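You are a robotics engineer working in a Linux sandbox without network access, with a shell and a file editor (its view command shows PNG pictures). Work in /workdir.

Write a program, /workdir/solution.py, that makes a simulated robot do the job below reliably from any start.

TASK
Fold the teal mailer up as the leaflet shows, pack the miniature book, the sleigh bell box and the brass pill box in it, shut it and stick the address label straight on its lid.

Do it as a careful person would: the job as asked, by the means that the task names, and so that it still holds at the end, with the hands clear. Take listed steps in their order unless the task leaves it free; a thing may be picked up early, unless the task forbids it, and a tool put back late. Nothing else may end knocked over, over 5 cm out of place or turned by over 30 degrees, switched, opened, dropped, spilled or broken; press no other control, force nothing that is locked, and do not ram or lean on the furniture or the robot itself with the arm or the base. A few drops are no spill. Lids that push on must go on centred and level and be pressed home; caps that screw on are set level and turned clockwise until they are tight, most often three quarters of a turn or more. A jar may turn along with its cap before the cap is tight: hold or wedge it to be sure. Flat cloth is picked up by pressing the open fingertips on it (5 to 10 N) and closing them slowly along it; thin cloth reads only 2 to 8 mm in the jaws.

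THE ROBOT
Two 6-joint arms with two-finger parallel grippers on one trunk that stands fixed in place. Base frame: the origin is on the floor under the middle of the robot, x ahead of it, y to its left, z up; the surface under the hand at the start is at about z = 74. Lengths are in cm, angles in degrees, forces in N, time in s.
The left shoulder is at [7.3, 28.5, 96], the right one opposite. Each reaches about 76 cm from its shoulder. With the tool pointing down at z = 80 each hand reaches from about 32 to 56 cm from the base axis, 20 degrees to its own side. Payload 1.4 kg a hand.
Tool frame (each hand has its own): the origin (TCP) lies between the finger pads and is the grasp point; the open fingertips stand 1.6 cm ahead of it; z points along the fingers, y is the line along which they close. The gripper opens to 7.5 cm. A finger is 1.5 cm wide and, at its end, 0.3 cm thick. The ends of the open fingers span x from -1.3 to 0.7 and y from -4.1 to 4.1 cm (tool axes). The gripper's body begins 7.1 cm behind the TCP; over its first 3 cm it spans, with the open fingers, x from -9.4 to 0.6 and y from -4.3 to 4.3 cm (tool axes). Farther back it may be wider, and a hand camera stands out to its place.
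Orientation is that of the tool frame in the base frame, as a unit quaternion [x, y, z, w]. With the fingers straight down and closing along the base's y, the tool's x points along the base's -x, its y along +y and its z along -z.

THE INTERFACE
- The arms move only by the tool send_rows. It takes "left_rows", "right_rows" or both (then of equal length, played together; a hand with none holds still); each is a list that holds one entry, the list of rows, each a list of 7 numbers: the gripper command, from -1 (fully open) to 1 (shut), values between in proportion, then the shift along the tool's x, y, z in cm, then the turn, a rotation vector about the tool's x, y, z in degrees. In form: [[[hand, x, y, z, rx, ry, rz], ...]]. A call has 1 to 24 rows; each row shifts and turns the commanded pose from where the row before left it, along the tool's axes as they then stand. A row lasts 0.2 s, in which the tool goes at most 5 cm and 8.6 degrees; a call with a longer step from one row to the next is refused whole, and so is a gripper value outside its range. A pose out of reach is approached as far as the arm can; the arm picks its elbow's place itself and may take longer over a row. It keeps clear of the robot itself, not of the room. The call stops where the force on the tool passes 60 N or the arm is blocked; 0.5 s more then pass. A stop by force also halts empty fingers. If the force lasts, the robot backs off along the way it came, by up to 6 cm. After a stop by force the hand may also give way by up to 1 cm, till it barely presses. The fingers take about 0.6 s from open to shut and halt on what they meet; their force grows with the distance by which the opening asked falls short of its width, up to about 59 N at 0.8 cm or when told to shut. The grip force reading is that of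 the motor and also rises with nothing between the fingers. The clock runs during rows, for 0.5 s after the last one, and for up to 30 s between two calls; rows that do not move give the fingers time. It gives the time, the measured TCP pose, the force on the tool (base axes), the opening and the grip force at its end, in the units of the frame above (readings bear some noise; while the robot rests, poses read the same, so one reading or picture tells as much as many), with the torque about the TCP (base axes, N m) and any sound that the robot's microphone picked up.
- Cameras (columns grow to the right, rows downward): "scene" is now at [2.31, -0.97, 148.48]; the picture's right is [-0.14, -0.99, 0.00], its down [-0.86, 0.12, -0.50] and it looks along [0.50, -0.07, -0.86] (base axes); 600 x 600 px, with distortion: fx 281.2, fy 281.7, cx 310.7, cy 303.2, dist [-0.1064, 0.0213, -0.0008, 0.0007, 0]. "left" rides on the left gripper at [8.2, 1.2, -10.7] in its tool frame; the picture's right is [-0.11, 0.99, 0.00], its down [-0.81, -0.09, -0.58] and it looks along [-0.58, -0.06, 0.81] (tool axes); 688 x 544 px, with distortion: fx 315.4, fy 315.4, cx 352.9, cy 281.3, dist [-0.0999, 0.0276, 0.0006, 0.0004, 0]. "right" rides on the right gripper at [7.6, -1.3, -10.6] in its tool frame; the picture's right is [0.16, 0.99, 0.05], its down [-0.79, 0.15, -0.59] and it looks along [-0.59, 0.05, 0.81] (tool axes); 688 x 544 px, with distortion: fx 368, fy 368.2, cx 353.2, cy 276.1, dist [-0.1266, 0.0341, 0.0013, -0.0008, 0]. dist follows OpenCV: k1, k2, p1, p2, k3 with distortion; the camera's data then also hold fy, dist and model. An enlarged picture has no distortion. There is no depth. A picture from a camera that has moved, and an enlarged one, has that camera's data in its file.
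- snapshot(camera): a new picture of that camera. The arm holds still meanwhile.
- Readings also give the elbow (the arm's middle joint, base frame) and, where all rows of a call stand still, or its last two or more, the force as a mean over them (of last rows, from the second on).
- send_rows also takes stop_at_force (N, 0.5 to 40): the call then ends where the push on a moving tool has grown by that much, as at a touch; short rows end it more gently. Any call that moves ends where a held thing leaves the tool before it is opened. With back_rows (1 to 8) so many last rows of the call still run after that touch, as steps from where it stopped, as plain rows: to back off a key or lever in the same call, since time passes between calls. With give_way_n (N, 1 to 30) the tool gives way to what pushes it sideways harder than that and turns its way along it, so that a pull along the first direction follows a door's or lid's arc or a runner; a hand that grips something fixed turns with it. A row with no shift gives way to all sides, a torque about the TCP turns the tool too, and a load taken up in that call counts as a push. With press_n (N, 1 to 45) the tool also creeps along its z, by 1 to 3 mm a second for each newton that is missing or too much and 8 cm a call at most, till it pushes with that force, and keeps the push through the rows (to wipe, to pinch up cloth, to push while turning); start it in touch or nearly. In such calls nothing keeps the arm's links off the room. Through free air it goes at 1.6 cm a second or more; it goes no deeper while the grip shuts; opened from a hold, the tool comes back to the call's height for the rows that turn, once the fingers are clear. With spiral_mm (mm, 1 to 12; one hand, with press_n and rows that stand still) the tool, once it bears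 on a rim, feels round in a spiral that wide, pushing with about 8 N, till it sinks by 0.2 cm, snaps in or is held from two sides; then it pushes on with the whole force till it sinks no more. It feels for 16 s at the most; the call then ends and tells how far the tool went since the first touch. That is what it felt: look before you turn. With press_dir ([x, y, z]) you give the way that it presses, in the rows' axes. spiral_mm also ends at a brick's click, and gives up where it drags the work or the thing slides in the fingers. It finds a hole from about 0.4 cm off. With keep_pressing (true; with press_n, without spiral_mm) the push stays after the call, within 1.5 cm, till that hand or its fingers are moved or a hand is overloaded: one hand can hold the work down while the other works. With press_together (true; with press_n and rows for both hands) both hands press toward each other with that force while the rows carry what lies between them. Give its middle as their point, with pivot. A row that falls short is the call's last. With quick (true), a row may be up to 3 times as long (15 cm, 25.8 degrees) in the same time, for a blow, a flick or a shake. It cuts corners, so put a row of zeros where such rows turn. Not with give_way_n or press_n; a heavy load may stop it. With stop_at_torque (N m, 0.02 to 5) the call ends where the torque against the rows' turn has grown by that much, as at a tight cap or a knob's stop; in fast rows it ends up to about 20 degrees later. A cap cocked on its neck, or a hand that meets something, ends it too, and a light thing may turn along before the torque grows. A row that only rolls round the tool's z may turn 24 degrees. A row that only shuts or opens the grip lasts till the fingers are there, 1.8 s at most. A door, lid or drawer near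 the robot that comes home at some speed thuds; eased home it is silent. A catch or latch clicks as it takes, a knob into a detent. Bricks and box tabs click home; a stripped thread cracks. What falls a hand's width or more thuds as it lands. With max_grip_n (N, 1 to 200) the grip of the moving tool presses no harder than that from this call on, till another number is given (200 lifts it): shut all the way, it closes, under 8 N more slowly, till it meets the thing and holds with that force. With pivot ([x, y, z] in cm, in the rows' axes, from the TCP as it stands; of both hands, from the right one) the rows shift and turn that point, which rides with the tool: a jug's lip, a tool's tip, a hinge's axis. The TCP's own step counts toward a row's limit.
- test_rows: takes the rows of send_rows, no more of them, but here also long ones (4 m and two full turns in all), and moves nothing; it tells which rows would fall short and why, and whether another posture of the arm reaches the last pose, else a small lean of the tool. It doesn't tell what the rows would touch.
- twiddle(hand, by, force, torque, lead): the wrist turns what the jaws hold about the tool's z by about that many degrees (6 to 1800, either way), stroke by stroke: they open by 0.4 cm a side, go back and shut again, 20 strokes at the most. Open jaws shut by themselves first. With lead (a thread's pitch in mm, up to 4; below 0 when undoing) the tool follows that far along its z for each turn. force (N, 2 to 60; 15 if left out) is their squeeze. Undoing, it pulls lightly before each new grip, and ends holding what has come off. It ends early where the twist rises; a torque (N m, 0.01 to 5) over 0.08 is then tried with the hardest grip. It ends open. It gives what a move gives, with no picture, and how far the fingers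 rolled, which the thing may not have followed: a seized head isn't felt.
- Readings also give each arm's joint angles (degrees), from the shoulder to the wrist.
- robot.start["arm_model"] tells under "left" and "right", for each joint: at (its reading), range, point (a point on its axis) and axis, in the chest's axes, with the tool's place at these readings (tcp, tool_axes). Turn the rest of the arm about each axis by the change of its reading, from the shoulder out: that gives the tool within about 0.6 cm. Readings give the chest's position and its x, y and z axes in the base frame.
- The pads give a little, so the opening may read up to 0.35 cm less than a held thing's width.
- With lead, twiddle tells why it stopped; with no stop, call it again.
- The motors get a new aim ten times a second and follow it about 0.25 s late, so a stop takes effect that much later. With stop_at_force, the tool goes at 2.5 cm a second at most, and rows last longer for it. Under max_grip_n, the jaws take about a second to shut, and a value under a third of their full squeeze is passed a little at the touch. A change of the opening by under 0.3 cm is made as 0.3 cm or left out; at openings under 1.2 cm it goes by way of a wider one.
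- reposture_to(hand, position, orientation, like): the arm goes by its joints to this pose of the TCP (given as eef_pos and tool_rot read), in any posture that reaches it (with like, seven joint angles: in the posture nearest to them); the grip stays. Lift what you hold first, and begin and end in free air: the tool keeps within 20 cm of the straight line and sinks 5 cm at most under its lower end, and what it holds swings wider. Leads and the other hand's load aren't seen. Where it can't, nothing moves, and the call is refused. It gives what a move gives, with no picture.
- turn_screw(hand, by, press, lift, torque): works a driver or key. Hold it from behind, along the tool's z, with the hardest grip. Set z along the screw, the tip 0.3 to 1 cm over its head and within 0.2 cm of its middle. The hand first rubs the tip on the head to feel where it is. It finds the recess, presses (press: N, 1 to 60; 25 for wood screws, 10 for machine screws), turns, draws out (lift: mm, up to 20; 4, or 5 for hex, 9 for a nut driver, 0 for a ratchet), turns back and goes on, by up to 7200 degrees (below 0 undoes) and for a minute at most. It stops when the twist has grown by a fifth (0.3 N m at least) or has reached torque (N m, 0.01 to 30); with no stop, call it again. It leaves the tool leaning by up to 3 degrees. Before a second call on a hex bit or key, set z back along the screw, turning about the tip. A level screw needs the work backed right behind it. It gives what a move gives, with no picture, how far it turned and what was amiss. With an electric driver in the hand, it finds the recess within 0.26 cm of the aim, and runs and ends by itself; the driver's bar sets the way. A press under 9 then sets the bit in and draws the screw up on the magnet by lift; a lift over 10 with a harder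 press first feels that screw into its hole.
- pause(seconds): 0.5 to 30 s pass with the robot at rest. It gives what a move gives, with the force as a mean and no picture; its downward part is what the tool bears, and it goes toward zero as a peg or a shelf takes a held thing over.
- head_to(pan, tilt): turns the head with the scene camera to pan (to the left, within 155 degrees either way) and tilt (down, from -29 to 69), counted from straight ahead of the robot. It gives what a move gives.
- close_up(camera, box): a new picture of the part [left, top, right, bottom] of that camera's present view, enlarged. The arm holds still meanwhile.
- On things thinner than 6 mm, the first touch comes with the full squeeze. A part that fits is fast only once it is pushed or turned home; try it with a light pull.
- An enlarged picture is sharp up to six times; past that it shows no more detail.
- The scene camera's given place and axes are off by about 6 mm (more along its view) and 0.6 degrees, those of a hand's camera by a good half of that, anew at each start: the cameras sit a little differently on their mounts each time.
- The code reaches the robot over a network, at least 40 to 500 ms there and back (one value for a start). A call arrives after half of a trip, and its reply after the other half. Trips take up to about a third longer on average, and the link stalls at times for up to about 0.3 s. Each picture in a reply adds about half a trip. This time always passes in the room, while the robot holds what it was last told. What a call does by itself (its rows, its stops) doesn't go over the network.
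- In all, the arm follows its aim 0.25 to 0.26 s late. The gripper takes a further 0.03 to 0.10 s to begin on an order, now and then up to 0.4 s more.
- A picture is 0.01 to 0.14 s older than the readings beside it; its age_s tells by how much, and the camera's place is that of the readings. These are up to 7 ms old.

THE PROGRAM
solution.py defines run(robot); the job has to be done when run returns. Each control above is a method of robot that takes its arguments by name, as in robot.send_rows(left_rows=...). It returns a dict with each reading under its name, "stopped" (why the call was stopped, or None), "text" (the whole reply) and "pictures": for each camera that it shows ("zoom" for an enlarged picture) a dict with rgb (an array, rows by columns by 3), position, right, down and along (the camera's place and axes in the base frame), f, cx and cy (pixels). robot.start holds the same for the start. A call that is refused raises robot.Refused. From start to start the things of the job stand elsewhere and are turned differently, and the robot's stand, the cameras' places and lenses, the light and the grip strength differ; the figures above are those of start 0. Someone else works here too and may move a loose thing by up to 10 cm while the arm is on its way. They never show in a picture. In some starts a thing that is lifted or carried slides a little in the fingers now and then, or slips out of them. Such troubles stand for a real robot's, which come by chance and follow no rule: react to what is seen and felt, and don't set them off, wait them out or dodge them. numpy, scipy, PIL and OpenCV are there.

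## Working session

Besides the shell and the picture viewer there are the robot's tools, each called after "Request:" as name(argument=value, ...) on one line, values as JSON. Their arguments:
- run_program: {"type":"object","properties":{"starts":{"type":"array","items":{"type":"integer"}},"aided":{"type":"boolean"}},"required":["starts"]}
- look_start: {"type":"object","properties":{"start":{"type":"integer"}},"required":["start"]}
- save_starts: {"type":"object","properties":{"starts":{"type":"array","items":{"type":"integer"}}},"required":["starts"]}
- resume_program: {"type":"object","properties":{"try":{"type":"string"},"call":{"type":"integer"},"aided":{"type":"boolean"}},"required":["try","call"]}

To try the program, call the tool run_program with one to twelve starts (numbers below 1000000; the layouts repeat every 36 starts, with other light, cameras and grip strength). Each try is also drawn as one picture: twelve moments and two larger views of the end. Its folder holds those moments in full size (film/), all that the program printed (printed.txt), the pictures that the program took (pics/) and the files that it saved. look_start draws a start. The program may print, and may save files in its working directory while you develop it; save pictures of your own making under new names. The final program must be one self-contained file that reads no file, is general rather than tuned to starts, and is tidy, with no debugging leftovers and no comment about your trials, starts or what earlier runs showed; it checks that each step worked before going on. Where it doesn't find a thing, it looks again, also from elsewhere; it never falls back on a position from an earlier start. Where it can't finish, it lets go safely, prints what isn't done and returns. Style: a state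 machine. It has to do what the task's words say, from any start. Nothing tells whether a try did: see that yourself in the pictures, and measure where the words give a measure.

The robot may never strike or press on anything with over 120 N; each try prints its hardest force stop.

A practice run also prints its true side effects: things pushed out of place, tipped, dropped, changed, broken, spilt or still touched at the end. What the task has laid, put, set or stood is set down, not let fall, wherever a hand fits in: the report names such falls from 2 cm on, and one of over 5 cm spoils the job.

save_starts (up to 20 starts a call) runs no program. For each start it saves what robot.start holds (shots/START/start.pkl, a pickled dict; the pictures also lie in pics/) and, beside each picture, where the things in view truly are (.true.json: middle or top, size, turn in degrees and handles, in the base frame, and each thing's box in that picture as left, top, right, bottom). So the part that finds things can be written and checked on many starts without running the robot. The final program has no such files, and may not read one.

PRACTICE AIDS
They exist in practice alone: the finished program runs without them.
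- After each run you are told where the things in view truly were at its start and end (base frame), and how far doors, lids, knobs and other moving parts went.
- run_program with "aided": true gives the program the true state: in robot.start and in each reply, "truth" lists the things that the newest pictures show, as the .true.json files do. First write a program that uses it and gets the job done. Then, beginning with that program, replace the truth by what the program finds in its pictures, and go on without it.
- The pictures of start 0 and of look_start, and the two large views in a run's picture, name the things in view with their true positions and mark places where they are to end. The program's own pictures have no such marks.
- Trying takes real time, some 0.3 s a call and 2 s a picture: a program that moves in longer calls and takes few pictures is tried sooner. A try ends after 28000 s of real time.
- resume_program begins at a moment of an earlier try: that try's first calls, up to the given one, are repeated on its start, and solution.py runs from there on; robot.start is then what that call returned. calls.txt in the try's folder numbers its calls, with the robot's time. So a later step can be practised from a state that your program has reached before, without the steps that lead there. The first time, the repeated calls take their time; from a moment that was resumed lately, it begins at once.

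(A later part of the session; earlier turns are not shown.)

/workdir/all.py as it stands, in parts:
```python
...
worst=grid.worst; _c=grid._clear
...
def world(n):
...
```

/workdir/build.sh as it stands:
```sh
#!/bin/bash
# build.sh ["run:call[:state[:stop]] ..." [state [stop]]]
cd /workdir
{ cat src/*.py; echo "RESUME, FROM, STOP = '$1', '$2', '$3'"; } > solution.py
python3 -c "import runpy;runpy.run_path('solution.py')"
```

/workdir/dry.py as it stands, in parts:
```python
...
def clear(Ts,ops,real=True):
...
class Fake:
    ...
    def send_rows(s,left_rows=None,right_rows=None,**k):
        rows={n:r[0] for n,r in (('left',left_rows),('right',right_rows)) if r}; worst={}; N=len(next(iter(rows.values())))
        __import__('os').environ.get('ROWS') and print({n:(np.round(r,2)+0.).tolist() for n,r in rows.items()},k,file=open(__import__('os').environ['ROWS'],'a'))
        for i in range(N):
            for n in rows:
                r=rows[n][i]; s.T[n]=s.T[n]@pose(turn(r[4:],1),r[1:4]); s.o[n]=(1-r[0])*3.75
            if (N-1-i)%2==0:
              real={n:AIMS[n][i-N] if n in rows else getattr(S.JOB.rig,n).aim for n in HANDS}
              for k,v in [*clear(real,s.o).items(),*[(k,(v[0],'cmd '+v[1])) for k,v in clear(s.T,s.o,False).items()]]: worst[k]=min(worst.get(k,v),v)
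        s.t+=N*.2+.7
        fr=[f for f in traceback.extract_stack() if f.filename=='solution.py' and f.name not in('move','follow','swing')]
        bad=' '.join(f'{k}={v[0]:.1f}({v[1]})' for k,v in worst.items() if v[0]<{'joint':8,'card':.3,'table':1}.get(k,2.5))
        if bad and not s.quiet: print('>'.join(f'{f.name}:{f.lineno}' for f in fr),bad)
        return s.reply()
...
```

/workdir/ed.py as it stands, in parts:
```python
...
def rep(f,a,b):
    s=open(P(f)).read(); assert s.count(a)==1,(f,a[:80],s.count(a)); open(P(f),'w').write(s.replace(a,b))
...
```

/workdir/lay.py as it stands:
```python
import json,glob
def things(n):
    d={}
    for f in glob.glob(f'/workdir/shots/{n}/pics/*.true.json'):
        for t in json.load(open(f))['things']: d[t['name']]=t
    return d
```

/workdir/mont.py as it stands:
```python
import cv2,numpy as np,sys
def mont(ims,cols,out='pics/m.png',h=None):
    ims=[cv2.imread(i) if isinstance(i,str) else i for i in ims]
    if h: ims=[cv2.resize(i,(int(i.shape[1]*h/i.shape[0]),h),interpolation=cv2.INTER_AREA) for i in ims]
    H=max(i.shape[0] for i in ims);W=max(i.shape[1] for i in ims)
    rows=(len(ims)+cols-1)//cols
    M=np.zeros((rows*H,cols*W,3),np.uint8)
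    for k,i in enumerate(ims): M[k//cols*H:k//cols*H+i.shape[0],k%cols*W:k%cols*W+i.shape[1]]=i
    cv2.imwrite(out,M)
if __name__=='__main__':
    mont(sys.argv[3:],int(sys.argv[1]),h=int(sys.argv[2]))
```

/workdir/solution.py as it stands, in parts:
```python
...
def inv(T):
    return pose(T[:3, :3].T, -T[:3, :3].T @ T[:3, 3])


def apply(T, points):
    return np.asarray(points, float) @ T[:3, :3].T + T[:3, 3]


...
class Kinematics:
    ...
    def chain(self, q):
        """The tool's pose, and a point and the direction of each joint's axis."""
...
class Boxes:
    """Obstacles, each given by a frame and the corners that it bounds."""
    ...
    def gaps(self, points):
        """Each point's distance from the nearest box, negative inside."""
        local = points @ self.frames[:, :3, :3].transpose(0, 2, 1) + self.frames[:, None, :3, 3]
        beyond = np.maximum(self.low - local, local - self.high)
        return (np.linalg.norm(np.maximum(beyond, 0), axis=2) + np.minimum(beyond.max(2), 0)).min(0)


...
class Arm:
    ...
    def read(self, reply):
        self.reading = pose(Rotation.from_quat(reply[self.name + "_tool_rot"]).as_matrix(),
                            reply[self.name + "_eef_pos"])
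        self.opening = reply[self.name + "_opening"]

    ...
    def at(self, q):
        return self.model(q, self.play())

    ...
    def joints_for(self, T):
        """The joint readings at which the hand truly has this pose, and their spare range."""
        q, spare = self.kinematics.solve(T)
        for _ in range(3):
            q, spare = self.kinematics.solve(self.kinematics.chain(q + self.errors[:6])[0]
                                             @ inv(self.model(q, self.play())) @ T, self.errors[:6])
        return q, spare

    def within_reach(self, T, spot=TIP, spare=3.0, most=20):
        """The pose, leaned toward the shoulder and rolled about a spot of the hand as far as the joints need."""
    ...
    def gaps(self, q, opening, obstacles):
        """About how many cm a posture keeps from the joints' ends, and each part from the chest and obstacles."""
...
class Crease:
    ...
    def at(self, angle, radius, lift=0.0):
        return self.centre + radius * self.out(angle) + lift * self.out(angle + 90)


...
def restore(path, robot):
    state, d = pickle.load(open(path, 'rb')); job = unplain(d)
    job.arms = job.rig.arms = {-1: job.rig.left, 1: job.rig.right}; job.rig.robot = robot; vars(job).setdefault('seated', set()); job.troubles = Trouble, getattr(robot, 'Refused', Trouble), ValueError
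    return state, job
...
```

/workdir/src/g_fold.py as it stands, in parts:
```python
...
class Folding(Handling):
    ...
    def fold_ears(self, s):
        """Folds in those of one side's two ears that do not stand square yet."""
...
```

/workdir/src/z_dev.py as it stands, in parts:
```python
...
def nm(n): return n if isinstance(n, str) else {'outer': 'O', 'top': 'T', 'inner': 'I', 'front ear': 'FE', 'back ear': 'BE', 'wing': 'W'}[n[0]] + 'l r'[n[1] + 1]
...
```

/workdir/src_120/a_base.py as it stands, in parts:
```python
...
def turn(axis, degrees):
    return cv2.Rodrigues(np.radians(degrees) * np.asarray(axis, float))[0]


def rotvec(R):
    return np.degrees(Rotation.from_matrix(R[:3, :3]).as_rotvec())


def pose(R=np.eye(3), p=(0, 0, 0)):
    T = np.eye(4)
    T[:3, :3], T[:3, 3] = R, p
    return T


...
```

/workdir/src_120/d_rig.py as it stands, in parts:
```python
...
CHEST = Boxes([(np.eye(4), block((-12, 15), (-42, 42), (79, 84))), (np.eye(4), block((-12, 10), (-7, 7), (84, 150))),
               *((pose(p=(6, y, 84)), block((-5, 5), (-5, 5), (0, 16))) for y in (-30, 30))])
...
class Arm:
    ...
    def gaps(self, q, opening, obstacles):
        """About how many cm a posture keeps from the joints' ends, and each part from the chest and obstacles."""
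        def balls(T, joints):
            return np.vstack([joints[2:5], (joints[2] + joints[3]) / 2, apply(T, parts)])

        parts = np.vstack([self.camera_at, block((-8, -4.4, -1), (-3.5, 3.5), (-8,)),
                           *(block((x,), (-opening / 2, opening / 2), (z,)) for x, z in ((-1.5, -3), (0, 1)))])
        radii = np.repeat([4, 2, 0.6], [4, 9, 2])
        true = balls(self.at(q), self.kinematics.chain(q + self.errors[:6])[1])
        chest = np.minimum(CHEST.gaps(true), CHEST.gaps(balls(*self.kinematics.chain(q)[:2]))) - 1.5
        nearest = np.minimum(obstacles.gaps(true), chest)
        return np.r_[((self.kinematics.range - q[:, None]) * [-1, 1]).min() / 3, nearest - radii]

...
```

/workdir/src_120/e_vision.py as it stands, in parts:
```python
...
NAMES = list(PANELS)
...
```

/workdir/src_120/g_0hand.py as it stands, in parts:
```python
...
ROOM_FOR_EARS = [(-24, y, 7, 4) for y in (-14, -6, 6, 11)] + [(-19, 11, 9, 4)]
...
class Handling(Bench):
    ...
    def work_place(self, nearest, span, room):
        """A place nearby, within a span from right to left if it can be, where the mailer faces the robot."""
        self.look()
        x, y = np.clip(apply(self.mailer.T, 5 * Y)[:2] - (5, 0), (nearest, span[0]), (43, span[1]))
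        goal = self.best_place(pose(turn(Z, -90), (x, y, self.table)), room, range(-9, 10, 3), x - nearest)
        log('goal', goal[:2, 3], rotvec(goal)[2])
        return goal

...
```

```bash
cd /workdir && cat > rp.py <<'E'
"""rp.py run ck action : replay from a checkpoint with a perfect robot; prints nearest arm joints to the carton"""
import sys,types,numpy as np,traceback
S=types.ModuleType('S'); sys.modules['S']=S; exec(compile(open('/workdir/solution.py').read(),'solution.py','exec'),S.__dict__)
from S import *
def load(run,ck):
    class R:
        Refused=ValueError
    st,j=restore(f'runs/{run}/ck{int(ck):03d}.pkl',R()); S.JOB=j; S.log=lambda *a:print('  log',*a)
    def follow(tracks,bearing=None,**k):
        for arm,tr in tracks.items():
            best=None
            for T,o,p in tr:
                T=arm.within_reach(T); q=arm.joints_for(T)[0]; Tm,P,A=arm.kinematics.chain(q+arm.errors[:6])
                P=apply(arm.at(q)@inv(Tm),P)
                g=Boxes([j.fixtures['carton']]).gaps(np.vstack([P[2:5],P[4]-5*A[4]]))
                if best is None or g.min()<best[0].min(): best=g,P[2:5].round(1).tolist(),q.round(), np.linalg.norm(arm.at(q)[:3,3]-Tm[:3,3])
                arm.aim,arm.grip,arm.push=T,o,np.array(p,float); arm.reading=arm.kinematics.chain(q)[0]; arm.opening=max(o,.26)
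            if best[0].min()<9: print([f.name for f in traceback.extract_stack() if f.filename=='solution.py'][-2:],arm.name,len(tr),*best)
    j.rig.follow=follow; j.rig.wait=lambda *a:None; j.rig.anchor=lambda a:None
    for f in ('look','feel','sight'): setattr(j,f,lambda *a,**k:None)
    j.peek=lambda t,*a:print('  peek',t)
    return j
if __name__=='__main__':
    j=load(*sys.argv[1:3]); eval('j.'+sys.argv[3])
E
./build.sh; python3 rp.py 123_start161 245 "fold_ears(-1)"; python3 rp.py 123_start137 233 "fold_ears(-1)"; ls runs/123_start133/ck2*;
```

```text
  log goal [42.97  3.33] -89.99999999999999
  peek ear [ 40. -12.  98.] 2.5
['push_ear', 'swing'] left 19 [34.79 11.97  7.31  3.05] [[32.2, 31.6, 108.0], [55.0, 33.5, 97.3], [53.8, 33.4, 90.0]] [  5.  63.  66.  57.  35. -85.] 1.5576782636912958
['work', 'move'] left 5 [35.09 11.74  7.62  3.04] [[32.2, 31.2, 108.3], [54.5, 32.8, 96.6], [53.4, 32.7, 89.3]] [  4.  63.  69.  54.  35. -86.] 1.5701082200710403
['work', 'move'] left 23 [37.42 13.01 10.56  5.81] [[31.1, 30.0, 110.3], [51.2, 30.6, 95.0], [50.6, 30.6, 87.7]] [  1.  58.  83.  41.  36. -87.] 1.6000188884979203
  peek ear [35.  5.  0.] 2.2
  log goal [41.79 -0.41] -89.99999999999999
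  log way left 0.8569026354183675 [-7.  0.  8.] [-7.  0.  8.]
  peek ear [ 40. -12.  98.] 1.5
['push_ear', 'swing'] left 13 [31.76 11.94  6.27  3.21] [[34.0, 29.1, 103.3], [58.5, 27.8, 97.5], [57.8, 27.9, 90.2]] [ -3.  74.  43.  68.  34. -40.] 1.2086040188592226
['work', 'move'] left 5 [32.85 11.45  6.83  2.73] [[33.6, 28.3, 104.3], [57.5, 26.4, 96.2], [56.8, 26.5, 88.9]] [ -5.  72.  51.  61.  34. -42.] 1.2306958210399357
['work', 'move'] left 16 [35.8  12.82  9.43  5.04] [[32.3, 27.7, 107.4], [54.4, 25.2, 95.4], [54.1, 25.3, 88.0]] [ -7.  64.  68.  49.  35. -44.] 1.2573694578954178
  peek ear [35.  5. 45.] 2.2
runs/123_start133/ck222.pkl
runs/123_start133/ck249.pkl
runs/123_start133/ck285.pkl
```

```bash
cd /workdir && ./lx 123_start133 249 256 200; python3 - <<'E'
from rp import *
j=load('123_start133',249); j.mailer.T=pose(turn(Z,-99),(40.9,4.5,j.table)); j.slide_box=lambda *a:1
print({k:(T[:2,3].round(1),round(rotvec(T)[2]),np.ptp(c,axis=0)) for k,(T,c) in j.fixtures.items()})
j.fold_ears(-1)
E
cat ed.py; python3 mont.py 2 700 runs/123_start133/p008_s.jpg runs/123_start133/film/05*.png
```

```text
[249] STATE fold the left ears in 
[250] LOOK [39.2 5.5] -93.2 FEl=-1 BEl=-0 542/577 @38.9,5.5,-93
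[251] goal [41.5 4.21] -99.0
[255] shut 1.63 0.26
[256] shut 0.26 0.26
{'tray': (array([ 41.2, -33. ]), 15, array([13.6, 23.2,  2.4])), 'carton': (array([54.6, 36.4]), -170, array([17.6, 13.6, 12.2])), 'feeder': (array([25.7, 41.6]), -67, array([12. , 14.2,  7.5]))}
['push_ear', 'swing'] left 14 [41.83 16.63 11.25  7.62] [[21.1, 31.3, 119.7], [36.5, 32.8, 99.7], [36.7, 32.9, 92.3]] [  6.  30. 127.  22.  42.  23.] 1.3312916964236534
['work', 'move'] left 5 [39.24 14.18  8.78  5.24] [[23.7, 29.6, 118.1], [37.8, 29.5, 97.2], [38.8, 29.6, 89.9]] [ -0.  36. 124.  13.  42.  15.] 1.3795603510512744
['work', 'move'] left 15 [37.06 12.31  5.8   4.26] [[25.5, 29.1, 116.7], [41.8, 28.6, 97.4], [42.6, 28.6, 90.0]] [ -2.  41. 113.  20.  47.  22.] 1.383856231530503
  peek ear [ 40. -12.  98.] -0.2
['work', 'move'] left 12 [36.87 12.19  5.59  4.26] [[25.7, 28.9, 116.5], [42.1, 28.3, 97.3], [42.9, 28.3, 90.0]] [ -2.  42. 112.  21.  48.  23.] 1.3828609451572242
  log way left 0.7786116236366176 [-7.  0.  8.] [-7.  0.  8.]
['push_ear', 'swing'] left 11 [38.39 14.68  8.43 11.52] [[24.5, 27.4, 117.4], [42.5, 25.1, 99.8], [46.8, 24.5, 93.8]] [ -7.  39. 109.  -4.  22.  26.] 1.5540103823165434
['work', 'move'] left 7 [37.08 13.31  7.91 10.84] [[25.6, 26.1, 116.4], [41.9, 23.1, 97.4], [46.3, 22.3, 91.5]] [-10.  42. 110.  -9.  20.  23.] 1.556960933464822
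['work', 'move'] left 23 [32.69  9.48  4.27  3.43] [[28.9, 27.1, 113.4], [38.8, 26.2, 90.2], [43.7, 25.7, 84.7]] [ -6.  52. 119. -32.  49. -53.] 1.424095802259491
  peek ear [ 22. -35. 120.] 0.7
['work', 'move'] left 16 [33.48 10.1   4.58  3.67] [[28.3, 27.2, 114.0], [38.4, 26.3, 90.9], [43.2, 25.8, 85.3]] [ -6.  50. 120. -31.  48. -49.] 1.4204143165744767
def P(f): return 'src/'+f+('' if f.endswith('.py') else '.py')
def rep(f,a,b):
    s=open(P(f)).read(); assert s.count(a)==1,(f,a[:80],s.count(a)); open(P(f),'w').write(s.replace(a,b))
def span(f,a,z,b):
    s=open(P(f)).read(); i=s.index(a); j=s.index(z,i); open(P(f),'w').write(s[:i]+b+s[j:])
```

View /workdir/pics/m.png

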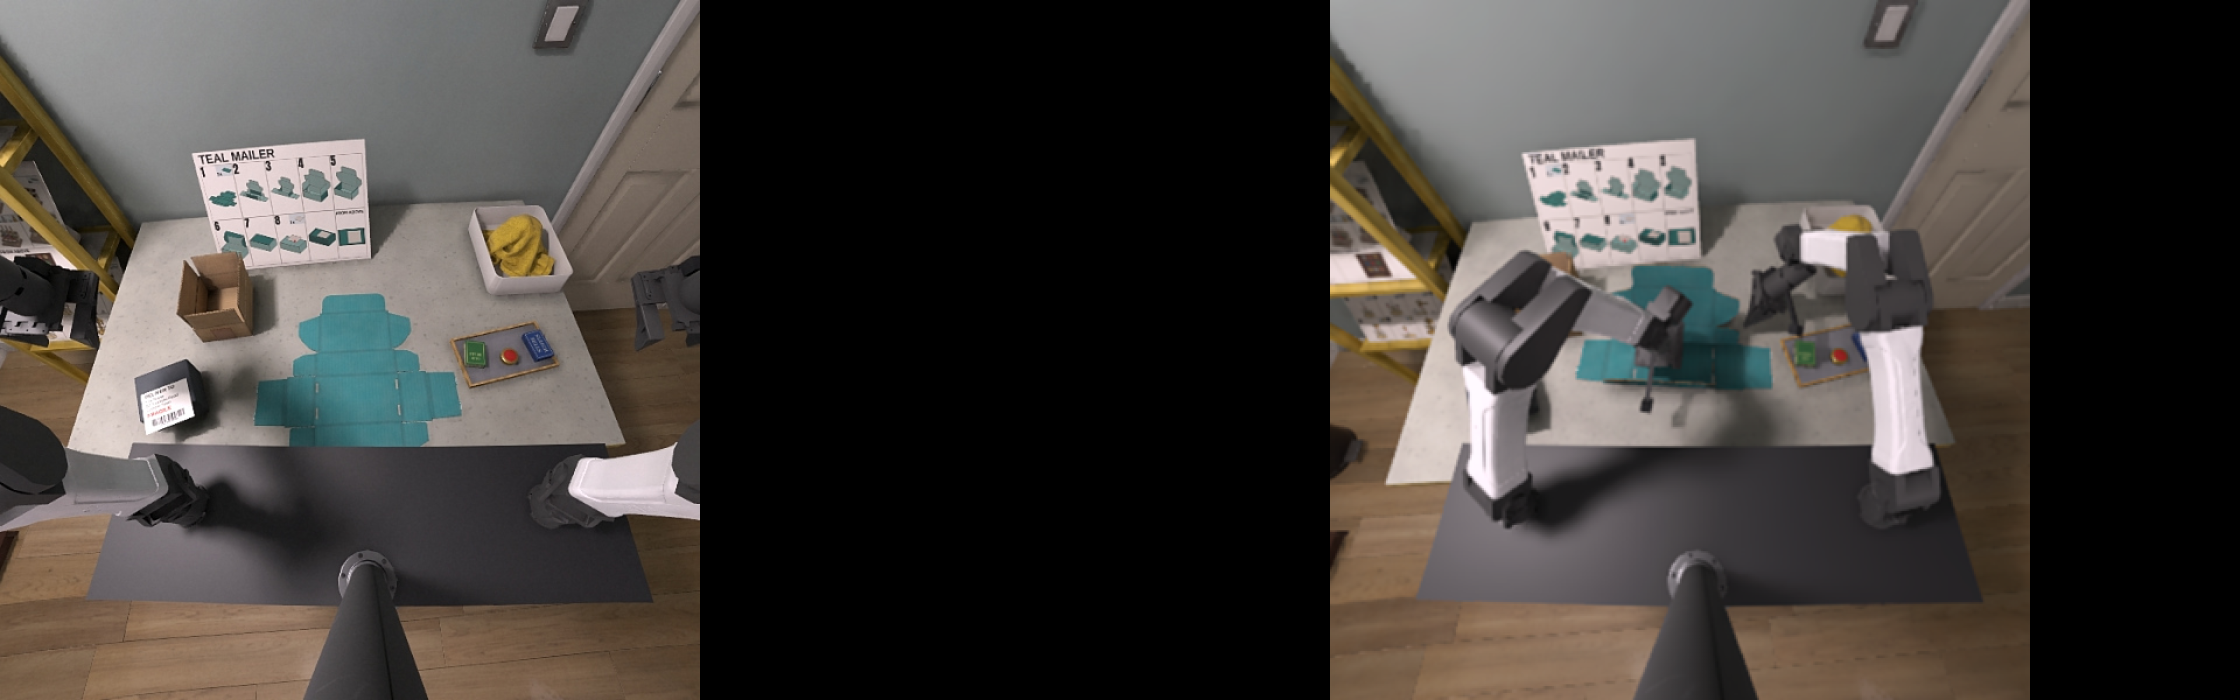

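```bash
cd /workdir && cp -r src src_123 && cat > e.py <<'E'
from ed import *
rep('d_rig','''        def balls(T, joints):
            return np.vstack([joints[2:5], (joints[2] + joints[3]) / 2, apply(T, parts)])
''','''        def balls(T, joints, axes):
            return np.vstack([joints[2:5], (joints[2] + joints[3]) / 2, joints[4] - 4 * axes[4], apply(T, parts)])
''')
rep('d_rig','''        radii = np.repeat([4, 2, 0.6], [4, 9, 2])
        true = balls(self.at(q), self.kinematics.chain(q + self.errors[:6])[1])
        chest = np.minimum(CHEST.gaps(true), CHEST.gaps(balls(*self.kinematics.chain(q)[:2]))) - 1.5''','''        radii = np.repeat([4, 2, 0.6], [5, 9, 2])
        true = balls(self.at(q), *self.kinematics.chain(q + self.errors[:6])[1:])
        chest = np.minimum(CHEST.gaps(true), CHEST.gaps(balls(*self.kinematics.chain(q)))) - 1.5''')
E
python3 e.py; ./build.sh; cat > ea.py <<'E'
"""ears only: clearance for the left ears, flap flat or raised"""
from all import *
import dry
for n in eval(sys.argv[1]):
    res=[]
    for Or in (0,38):
        j,r=world(n)
        if 'carton' not in j.fixtures: break
        j.mailer.angles.update({m:v for m in NAMES for k,v in dict(W,Wr=5,FEr=95,BEr=92,Or=Or).items() if k in (nm(m),nm(m)[:-1])})
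        j.mailer.T=pose(turn(Z,-90),(np.clip(j.mailer.T[0,3],40.5,43),np.clip(j.mailer.T[1,3],-3,5),74))
        j.mailer.T=j.work_place(40.5,(-7,7),ROOM_FOR_EARS); j.slide_box=lambda *a:1
        sw=[]; j.peek=lambda t,*a:sw.append(t[4:]); worst.clear()
        try: j.fold_ears(-1)
        except Trouble as t: sw.append(str(t))
        res.append(f"({j.mailer.T[0,3]:.0f},{j.mailer.T[1,3]:.0f},{rotvec(j.mailer.T)[2]:.0f}) {' '.join(sw)} "+' '.join(f'{k}={v[0]:.1f}({v[1]})' for k,v in worst.items() if k=='fix' or k=='card' and v[0]<0 or k=='hh' and v[0]<2))
    print(n,' | '.join(res).replace('. ',' ').replace('  ',' '),flush=True)
E
(timeout 550 python3 ea.py "range(0,18)" > a0.txt 2>&1 &  timeout 550 python3 ea.py "range(18,36)" > a1.txt 2>&1; wait); cat a0.txt a1.txt
```

```text
0 (43,-1,-90) [ 40 -12 98.] 2.5 [35 5 93.] 2.5 card=-0.1(Lcarr/BEl) fix=3.1(lbody/feeder) | (43,-1,-90) [ 40 -12 98.] 2.5 [35 5 93.] 2.5 card=-0.1(Lcarr/BEl) fix=3.1(lbody/feeder)
1 (40,-3,-90) [ 40 -12 98.] 2.5 [ 35 -35 93.] 0.3 card=-0.1(Lcarr/BEl) fix=1.4(lcarr/carton) | (40,-3,-90) [ 40 -12 98.] 2.5 [ 35 -35 93.] 0.3 card=-0.1(Lcarr/BEl) fix=1.4(lcarr/carton)
2 (40,-3,-90) [40 -7 98.] 2.1 [22 5 45.] 1.7 card=-0.1(Lcarr/BEl) fix=1.1(lcam/feeder) | (40,-3,-90) [40 -7 98.] 2.1 [22 5 45.] 1.7 card=-0.1(Lcarr/BEl) fix=1.1(lcam/feeder)
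3 (40,-3,-90) [ 40 -12 98.] 2.5 [35 5 93.] 2.5 card=-0.1(Lcarr/BEl) fix=2.9(lmotor/carton) | (40,-3,-90) [ 40 -12 98.] 2.5 [35 5 93.] 2.5 card=-0.1(Lcarr/BEl) fix=2.9(lmotor/carton)
4 (45,2,-90) [ 40 -12 98.] 2.5 [ 22 -35 45.] -0.7 card=-0.1(Lcarr/BEl) fix=-1.1(lbody/feeder) | (43,-1,-90) [ 40 -12 98.] 2.5 [ 35 -35 93.] 1.3 card=-0.1(Lcarr/BEl) fix=2.3(lcarr/carton)
5 (42,5,-90) [ 40 -12 98.] 2.5 [22 -5 45.] 1.6 card=-0.1(Lcarr/BEl) fix=2.8(lbody/carton) | (42,5,-90) [ 40 -12 98.] 2.5 [22 -5 45.] 1.6 card=-0.1(Lcarr/BEl) fix=2.8(lbody/carton)
6 (43,5,-90) [ 40 -12 98.] 2.5 [22 5 45.] 2.2 card=-0.1(Lcarr/BEl) fix=3.1(lbody/carton) | (43,5,-90) [ 40 -12 98.] 2.5 [22 5 45.] 2.2 card=-0.1(Lcarr/BEl) fix=3.1(lbody/carton)
7 (40,-3,-90) [ 40 -12 98.] 2.5 [35 5 93.] 2.5 card=-0.1(Lcarr/BEl) fix=3.2(lcam/feeder) | (40,-3,-90) [ 40 -12 98.] 2.5 [35 5 93.] 2.5 card=-0.1(Lcarr/BEl) fix=3.2(lcam/feeder)
8 (40,2,-90) [40 3 98.] 1.6 [ 35 -35 93.] 1.4 card=-0.1(Lcarr/BEl) fix=1.4(lcarr/carton) | (40,2,-90) [40 3 98.] 1.6 [ 35 -35 93.] 1.4 card=-0.1(Lcarr/BEl) fix=1.4(lcarr/carton)
9 (40,12,-90) [ 40 -12 98.] 2.5 [ 35 -15 93.] 1.6 card=-0.1(Lcarr/BEl) fix=3.5(lbody/carton) | (40,5,-90) [ 40 -12 98.] 2.5 [35 5 93.] 2.5 card=-0.1(Lcarr/BEl) fix=6.6(lj5/carton)
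10 (40,-10,-90) [ 40 -12 98.] 2.2 [35 5 93.] 2.5 card=-0.1(Lcarr/BEl) fix=3.3(lbody/feeder) | (40,-10,-90) [ 40 -12 98.] 2.2 [35 5 93.] 2.5 card=-0.1(Lcarr/BEl) fix=3.3(lbody/feeder)
11 (40,5,-90) [ 40 -12 98.] 2.5 [35 5 93.] 2.5 card=-0.1(Lcarr/BEl) fix=9.8(lcam/feeder) | (40,5,-90) [ 40 -12 98.] 2.5 [35 5 93.] 2.5 card=-0.1(Lcarr/BEl) fix=9.8(lcam/feeder)
12 (43,-9,-90) [ 40 -12 98.] 2.5 [ 35 -15 93.] 1.6 card=-0.1(Lcarr/BEl) fix=3.4(lbody/feeder) | (43,-9,-90) [ 40 -12 98.] 2.5 [ 35 -15 93.] 1.6 card=-0.1(Lcarr/BEl) fix=3.4(lbody/feeder)
13 (40,5,-90) [ 40 -12 98.] 2.5 [35 5 93.] 2.5 card=-0.1(Lcarr/BEl) fix=4.8(lbody/carton) | (40,5,-90) [ 40 -12 98.] 2.5 [35 5 93.] 2.5 card=-0.1(Lcarr/BEl) fix=4.8(lbody/carton)
14 (40,5,-90) [ 40 -12 98.] 2.5 [35 5 93.] 2.5 card=-0.1(Lcarr/BEl) fix=6.4(lj5/carton) | (40,5,-90) [ 40 -12 98.] 2.5 [35 5 93.] 2.5 card=-0.1(Lcarr/BEl) fix=6.4(lj5/carton)
15 (42,1,-90) [ 40 -12 98.] 2.5 [ 35 -35 93.] 1.6 card=-0.1(Lcarr/BEl) fix=2.9(lfing/feeder) | (42,1,-90) [ 40 -12 98.] 2.5 [ 35 -35 93.] 1.6 card=-0.1(Lcarr/BEl) fix=2.9(lfing/feeder)
16 (40,-11,-90) [40 -2 98.] 2.4 [35 -5 45.] 2.2 card=-0.1(Lcarr/BEl) fix=1.5(lcam/feeder) | (40,-11,-90) [40 -2 98.] 2.4 [35 -5 45.] 2.2 card=-0.1(Lcarr/BEl) fix=1.5(lcam/feeder)
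17 (43,2,-90) [ 40 -12 98.] 2.5 [35 5 93.] 2.2 card=-0.1(Lcarr/BEl) fix=2.8(lj5/carton) | (43,2,-90) [ 40 -12 98.] 2.5 [35 5 93.] 2.2 card=-0.1(Lcarr/BEl) fix=2.8(lj5/carton)
18 (43,10,-90) [ 40 -12 98.] 2.5 [35 -5 45.] 2.2 card=-0.1(Lcarr/BEl) fix=3.6(lbody/feeder) | (43,5,-90) [ 40 -12 98.] 2.5 [35 5 93.] 2.5 card=-0.1(Lcarr/BEl) fix=8.9(lj5/carton)
19 (43,0,-93) [ 40 -12 98.] 2.5 [22 5 45.] 1.6 card=-0.1(Lcarr/BEl) fix=0.9(lbody/feeder) | (43,-2,-90) [ 40 -12 98.] 2.5 [35 5 93.] 2.2 card=-0.1(Lcarr/BEl) fix=3.0(lj5/carton)
20 (40,-2,-87) [40 -7 98.] 2.4 [ 22 -35  0.] 1.0 card=-0.1(Lcarr/BEl) fix=2.5(lbody/feeder) | (43,-8,-90) [ 40 -12 98.] 2.5 [35 5 93.] 1.9 card=-0.1(Lcarr/BEl) fix=2.6(lmotor/carton)
21 (44,-1,-90) [ 40 -12 98.] 2.3 [22 5 45.] 1.8 card=-0.1(Lcarr/BEl) fix=1.7(lbody/feeder) | (43,-2,-90) [ 40 -12 98.] 2.5 [35 5 93.] 2.5 card=-0.1(Lcarr/BEl) fix=2.8(lbody/feeder)
22 (43,3,-90) [ 40 -12 98.] 2.5 [35 5 93.] 1.0 card=-0.1(Lcarr/BEl) fix=1.8(lmotor/carton) | (43,3,-90) [ 40 -12 98.] 2.5 [35 5 93.] 1.0 card=-0.1(Lcarr/BEl) fix=1.8(lmotor/carton)
23 (40,5,-90) [ 40 -12 98.] 2.5 [35 5 93.] 2.5 card=-0.1(Lcarr/BEl) fix=10.4(lbody/carton) | (40,5,-90) [ 40 -12 98.] 2.5 [35 5 93.] 2.5 card=-0.1(Lcarr/BEl) fix=10.4(lbody/carton)
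24 
25 (40,-1,-90) [ 40 -12 98.] 2.5 [ 35 -35 93.] 1.6 card=-0.1(Lcarr/BEl) fix=2.1(lfing/carton) | (40,-1,-90) [ 40 -12 98.] 2.5 [ 35 -35 93.] 1.6 card=-0.1(Lcarr/BEl) fix=2.1(lfing/carton)
26 (40,-11,-90) [ 40 -12 98.] 2.5 [ 35  5 120.] 0.6 card=-0.1(Lcarr/BEl) fix=2.5(lbody/carton) | (40,-11,-90) [ 40 -12 98.] 2.5 [ 35  5 120.] 0.6 card=-0.1(Lcarr/BEl) fix=2.5(lbody/carton)
27 (40,-9,-90) [ 40 -12 98.] 2.5 [ 35 -15 93.] 1.6 card=-0.1(Lcarr/BEl) fix=2.6(lfing/feeder) | (40,-9,-90) [ 40 -12 98.] 2.5 [ 35 -15 93.] 1.6 card=-0.1(Lcarr/BEl) fix=2.6(lfing/feeder)
28 
29 (40,-2,-90) [ 40 -12 98.] 2.5 [35 5 93.] 2.5 card=-0.1(Lcarr/BEl) fix=3.4(lfing/feeder) | (40,-2,-90) [ 40 -12 98.] 2.5 [35 5 93.] 2.5 card=-0.1(Lcarr/BEl) fix=3.4(lfing/feeder)
30 (44,13,-84) [ 40 -12 98.] 1.0 [22 -5 45.] 1.3 card=-0.1(Lcarr/BEl) fix=0.3(lcam/feeder) | (43,6,-90) [ 40 -12 98.] 2.5 [35 -5 45.] 2.2 card=-0.1(Lcarr/BEl) fix=4.2(lcam/feeder)
31 (40,15,-93) [40 -2 98.] 2.2 [ 35 -25 93.] 0.2 card=-0.1(Lcarr/BEl) fix=1.2(lmotor/carton) | (40,7,-90) [ 40 -12 98.] 2.5 [35 5 93.] 2.5 card=-0.1(Lcarr/BEl) fix=5.4(lbody/carton)
32 
33 
34 (40,-15,-90) [ 40 -12 98.] 2.5 [ 35  5 120.] 0.6 card=-0.1(Lcarr/BEl) fix=1.9(lcam/feeder) | (40,-15,-90) [ 40 -12 98.] 2.5 [ 35  5 120.] 0.6 card=-0.1(Lcarr/BEl) fix=1.9(lcam/feeder)
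35 
```

```bash
cd /workdir && grep -vE '\] (skim|up |touch|pushed|goal|plan|way|left |right |anchor|tipshift|shut)' runs/123_start171/log.txt | awk '{n=substr($1,2)+0} n>=277 && n<=457' | sed -E 's/ +/ /g; s/\[ /[/g' | cut -c1-210
```

```text
[277] STATE bend the right side up 
[278] LOOK [40.6 -7. ] -91.3 Or=-1 541/583 | true FEr=98 Wr=9 @40.0,-6.8,-92
[278] side (0, 0, 0) 48.38
[286] under front=70 back=69 FEl=98 FEr=98 @39.8,-6.5,-92 tilt5 | [22.1 -0.3 0.9] [-1.1 0.2 -0.3] 0.0
[289] bent front=74 back=69 FEl=98 Or=84 Tr=6 Ir=6 FEr=98 Wr=9 @39.6,-5.6,-90 | [9.2 -0.3 10.6] [-1.2 -0.3 -0.3] 0.0
[294] LOOK [40.3 -6.3] -91.1 Or=38 521/559 | true Or=38 FEr=98 Wr=9 @39.8,-6.2,-91
[294] side (36, 3, 3) 48.6
[295] STATE roll the right side over 
[296] LOOK [40.3 -6.3] -91.0 FEl=100 BEl=93 FEr=99 BEr=91 505/542 | true Or=38 FEr=98 Wr=9 @39.8,-6.2,-91
[297] LOOK [40.3 -6.3] -91.0 front=73 back=69 536/571 back:2/15 | true Or=38 FEr=98 Wr=9 @39.8,-6.2,-91
[301] pressed 22 [88. 88. 84. 84.] front=79 back=83 FEl=98 @39.5,-5.9,-90 | [-8. -0.4 5.5] [-1.2 0.2 -13.5] 3.69
[304] LOOK [40. -6.] -89.9 front=79 back=83 FEl=99 BEl=91 573/681 back:16/42 | true front=79 back=83 FEl=98 @39.5,-5.9,-90
[306] pressed 22 [94. 91. 79. 79.] front=85 back=83 BEl=80 @39.5,-5.9,-90 tilt2 | [-8.8 0.1 5. ] [0.1 -0.5 -21.3] 3.15
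[309] LOOK [40.2 -6. ] -88.7 front=84 back=83 FEl=83 BEl=77 428/654 FEl:8/26 BEl:5/11 | true front=85 back=83 BEl=80 @39.5,-5.9,-90 tilt2
[311] pressed 22 [95. 95. 84. 84.] front=85 BEl=80 @39.5,-5.9,-90 | [-8.4 -0. 4.9] [0.3 -0.1 -21.3] 2.49
[314] LOOK [40.1 -6. ] -89.8 front=85 back=89 FEl=92 BEl=83 544/650 back:13/39 | true front=85 BEl=80 @39.5,-5.9,-90
[319] rolling FEl=119 BEl=131 Or=44 Tr=100 Ir=12 FEr=98 Wr=5 @39.8,-2.0,-93 | [8.6 -0.7 5.7] [-1.6 -0.4 -1.7] 3.38
[320] LOOK [40.1 -7. ] -92.5 Or=88 124/330 Or:0/10 | true FEl=119 BEl=131 Or=44 Tr=100 Ir=12 FEr=98 Wr=5 @39.8,-2.0,-93
[322] LOOK [40.4 -2.1] -92.7 Or=94 225/366 | true FEl=119 BEl=131 Or=44 Tr=100 Ir=12 FEr=98 Wr=5 @39.8,-2.0,-93
[322] TROUBLE ['first_side:1742', 'roll_side:1694'] the box slides from under the holding hand
[327] STATE fold the left ears in 
[328] LOOK [39.7 -2.1] -92.9 FEl=101 BEl=94 208/488 | true Or=40 Tr=55 Ir=6 FEr=98 @39.1,-2.0,-93
[330] LOOK [41.7 -2. ] -93.2 FEl=105 BEl=95 134/483 FEl:3/24 BEl:5/17 | true Or=40 Tr=55 Ir=6 FEr=98 @39.1,-2.0,-93
[331] LOOK [39.7 -2.1] -92.9 front=80 back=78 FEl=100 BEl=93 Or=42 Tr=96 Ir=9 FEr=99 BEr=91 490/599 | true Or=40 Tr=55 Ir=6 FEr=98 @39.1,-2.0,-93
[332] STATE make room for the right side 
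[333] LOOK [39.7 -2.1] -93.0 509/608 | true Or=40 Tr=55 Ir=6 FEr=98 @39.1,-2.0,-93
[342] LOOK [40.4 -6.3] -90.1 475/633 | true Or=39 Tr=55 Ir=6 FEr=98 @39.9,-6.1,-90
[343] STATE bend the right side up 
[344] LOOK [40.5 -6.3] -90.1 Or=12 518/665 Or:16/44 | true Or=39 Tr=55 Ir=6 FEr=98 @39.9,-6.1,-90
[344] side (42, 30, 30) 26.18
[345] STATE roll the right side over 1
[346] LOOK [40.5 -6.2] -90.1 FEl=100 BEl=93 FEr=99 BEr=91 504/569 | true Or=39 Tr=55 Ir=6 FEr=98 @39.9,-6.1,-90
[347] LOOK [40.5 -6.2] -90.1 front=78 back=76 511/568 back:3/23 | true Or=39 Tr=55 Ir=6 FEr=98 @39.9,-6.1,-90
[351] pressed 22 [88. 88. 84. 84.] front=82 back=86 FEl=98 @39.6,-5.9,-89 | [-8. -0.3 5.6] [-2. -0.6 -12.7] 4.52
[354] LOOK [40.2 -6. ] -89.0 front=82 back=86 FEl=99 BEl=91 527/641 back:2/21 | true front=82 back=86 FEl=98 @39.6,-5.9,-89
[356] pressed 22 [93. 90. 79. 79.] Ol=4 @39.6,-5.9,-89 tilt4 | [-8.7 0.2 5.2] [-1.3 -1. -20.5] 4.01
[359] LOOK [40.4 -5.8] -87.4 front=86 back=85 FEl=87 BEl=82 384/648 back:2/19 FEl:7/19 | true Ol=4 @39.6,-5.9,-89 tilt4
[363] LOOK [40.4 -5.8] -87.6 front=86 back=85 FEl=88 BEl=83 388/646 back:2/19 FEl:7/21 | true Ol=4 @39.6,-5.9,-89 tilt4
[369] rolling BEl=77 Or=25 Tr=124 Ir=10 FEr=118 BEr=118 @39.6,-5.8,-89 | [10.2 -0.6 5.2] [-6.3 -0.1 -3.3] 3.46
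[370] LOOK [40.2 -6. ] -89.1 Or=76 269/336 Or:0/11 | true BEl=77 Or=25 Tr=124 Ir=10 FEr=118 BEr=118 @39.6,-5.8,-89
[372] 135 BEl=77 Or=23 Tr=130 Ir=10 FEr=122 BEr=122 @39.6,-5.8,-90 | [9.4 -0.2 4.3] [-4.5 -0.2 -3.7] 3.19
[374] low BEl=77 Or=10 Tr=156 Ir=16 FEr=134 BEr=121 @39.6,-5.8,-90 | [9.2 -0.1 1.3] [-1.8 0.5 -5.2] 3.5
[376] squeezed BEl=77 Or=10 Tr=156 Ir=17 FEr=120 BEr=121 @39.6,-5.8,-90 | [9.6 -0.1 1.3] [-0.3 0.5 -2.6] 0.0
[376] TROUBLE ['first_side:1742', 'roll_side:1706'] a side wall does not roll over
[381] STATE fold the left ears in 
[382] LOOK [40. -5.8] -88.9 FEl=84 BEl=77 220/498 | true Or=22 Ir=5 FEr=98 @39.5,-5.7,-89
[384] LOOK [42.1 -5.8] -89.2 FEl=76 BEl=81 151/494 FEl:11/24 BEl:5/16 | true Or=22 Ir=5 FEr=98 @39.5,-5.7,-89
[385] LOOK [40.1 -5.8] -89.1 front=80 back=79 FEl=85 BEl=78 Or=26 Tr=88 Ir=50 FEr=99 BEr=91 548/627 | true Or=22 Ir=5 FEr=98 @39.5,-5.7,-89
[386] LOOK [40.1 -5.9] -89.1 535/601 | true Or=22 Ir=5 FEr=98 @39.5,-5.7,-89
[395] LOOK [40.5 -8.6] -89.9 531/600 | true Or=22 Ir=5 FEr=98 @39.9,-8.5,-90
[397] LOOK [40.4 -8.6] -90.0 314/365 | true front=80 back=76 Or=22 Ir=5 FEr=98 @39.9,-8.5,-90
[399] sight right 474 328 [0.17 -0.18 -0.16] [0.03 0.01 -0.01]
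[401] pin before 8 | [2.3 -0.8 0.4] [-0.6 1.4 -4.3] 4.96
[402] pin before 26.0 | [2.3 -1. 0.2] [-0.6 1.8 -12.6] 4.96
[403] pinned | [2.6 -1.8 -0.5] [-0. 0.7 -26.9] 4.96
[407] ear [35. 5. 120.] 2.4 front=80 back=70 BEl=161 Or=22 FEr=98 @40.2,-8.3,-90 | [-5.6 4.9 1.9] [0. 0.6 -0.2] 0.0
[413] LOOK [40.7 -8.4] -89.9 front=79 back=71 FEl=84 BEl=97 529/606 back:4/19 | true Or=22 Ir=5 FEr=98 @40.2,-8.3,-90
[414] STATE make room for the right side 
[415] LOOK [40.7 -8.4] -89.9 529/606 | true Or=22 Ir=5 FEr=98 @40.2,-8.3,-90
[424] LOOK [40.8 -6.2] -90.9 527/599 | true Or=23 Ir=5 FEr=98 @40.3,-6.0,-91
[425] STATE bend the right side up 
[426] LOOK [40.9 -6.2] -90.9 Or=27 530/600 | true Or=23 Ir=5 FEr=98 @40.3,-6.0,-91
[426] side (39, 42, 42) 42.3
[427] STATE roll the right side over 2
[428] LOOK [40.9 -6.2] -90.8 FEl=84 BEl=97 FEr=99 BEr=91 551/639 | true Or=23 Ir=5 FEr=98 @40.3,-6.0,-91
[429] LOOK [40.8 -6.2] -90.9 front=78 back=70 550/639 back:3/15 | true Or=23 Ir=5 FEr=98 @40.3,-6.0,-91
[433] pressed 22 [88. 88. 84. 84.] front=82 back=80 @40.4,-6.0,-91 | [-8.2 0.1 5.7] [-0.9 -0.3 -13.8] 4.26
[436] LOOK [41. -6.1] -90.7 front=82 back=81 FEl=89 BEl=93 530/727 back:6/32 | true front=82 back=80 @40.4,-6.0,-91
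[438] pressed 22 [92. 93. 82. 82.] front=86 back=84 @40.4,-6.0,-91 | [-8.4 -0.2 5.1] [-0.4 -0.3 -20.5] 3.42
[441] LOOK [41. -6.1] -90.6 front=85 back=85 FEl=88 BEl=92 487/692 back:6/38 | true front=86 back=84 @40.4,-6.0,-91
[445] rolling Or=28 Tr=122 Ir=7 FEr=120 BEr=119 @40.5,-6.0,-91 | [6.5 -0. 6.6] [-3.3 -0.5 -0.7] 7.5
[446] LOOK [41. -6.1] -90.4 Or=61 269/337 Or:1/5 | true Or=28 Tr=122 Ir=7 FEr=120 BEr=119 @40.5,-6.0,-91
[448] 135 Or=13 Tr=141 Ir=10 FEr=103 BEr=103 @40.5,-6.0,-91 | [8.4 -1.3 3.8] [-1.2 0.3 -0.9] 3.15
[450] low front=85 Tr=156 Ir=19 FEr=109 BEr=109 @40.5,-6.0,-91 | [8.5 -1. 1.1] [-0.3 2. -5.3] 3.48
[452] squeezed Tr=106 Ir=74 @40.5,-6.1,-91 | [9.3 -0.7 1. ] [0.8 0.6 -1.4] 0.27
[452] TROUBLE ['first_side:1742', 'roll_side:1706'] a side wall does not roll over
[457] STATE fold the left ears in 
```

```bash
cd /workdir && cat slid.py; python3 slid.py 123 | cut -c1-230; python3 mont.py 3 500 runs/123_start171/p311_s.jpg runs/123_start171/p313_l.jpg runs/123_start171/p314_r.jpg runs/123_start171/p319_s.jpg runs/123_start171/p344_s.jpg runs/123_start171/p426_s.jpg
```

```text
import sys,re,glob
for r in sum([sorted(glob.glob(f'runs/{a}*')) for a in sys.argv[1:]],[]):
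    try: L=open(r+'/log.txt').read().splitlines()
    except: continue
    on=False;out=[]
    for l in L:
        if 'STATE' in l:
            on='roll the right' in l
            if on: out.append('||')
        m=re.search(r'LOOK \[\s*(\S+)\s+(\S+?)\s*\] (\S+)',l)
        if on and m:
            t='%s,%s,%d'%(m[1],m[2],float(m[3]))
            if not out or out[-1]!=t: out.append(t)
    print(r[5:],' '.join(out))
123_start12 || 42.6,-2.3,-90 42.6,-2.3,-91 42.6,-2.4,-91 42.7,-2.3,-90
123_start133 || 40.6,7.3,-83 40.7,7.3,-83 40.7,7.4,-83 40.6,7.3,-83 40.6,7.4,-82
123_start137 || 42.1,0.2,-93 41.6,0.5,-98 41.1,1.,-103 40.4,1.6,-108 || 40.3,0.5,-90 40.,0.7,-92 40.,0.8,-92 39.9,0.8,-93 || 42.3,2.3,-89 41.6,2.7,-95 40.9,3.3,-100 || 40.6,2.7,-90 40.,3.,-94 39.5,3.3,-97 39.,3.6,-101 || 40.3,3.,-
123_start138 || 43.6,12.6,-88 43.6,12.7,-88 43.6,12.6,-88 44.3,12.7,-85 44.4,12.7,-85 || 43.8,13.4,-90 43.9,13.5,-89 43.8,13.4,-89 43.9,13.4,-89
123_start147 || 41.,-0.3,-89 40.9,-0.2,-89 41.,-0.2,-88
123_start150 || 39.9,8.8,-90
123_start158 || 39.3,10.3,-89 39.3,10.4,-89 39.3,10.3,-89
123_start161 || 42.3,3.9,-89 42.2,3.9,-89 42.4,3.9,-88
123_start165 || 42.5,0.,-88 42.6,0.1,-88 42.5,0.1,-89 42.5,0.,-88
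123_start171 || 40.3,-6.3,-91 40.,-6.,-89 40.2,-6.,-88 40.1,-6.,-89 40.1,-7.,-92 40.4,-2.1,-92 || 40.5,-6.2,-90 40.2,-6.,-89 40.4,-5.8,-87 40.2,-6.,-89 || 40.9,-6.2,-90 40.8,-6.2,-90 41.,-6.1,-90 || 41.,-6.2,-90 40.9,-6.2,-90 41.,
123_start179 || 40.6,5.1,-89 40.5,5.1,-89 40.4,5.,-90 40.6,3.8,-88
123_start33 || 41.,-0.5,-90 40.5,-0.2,-92 40.6,-0.2,-91 40.5,-0.2,-92 41.9,0.9,-84
```

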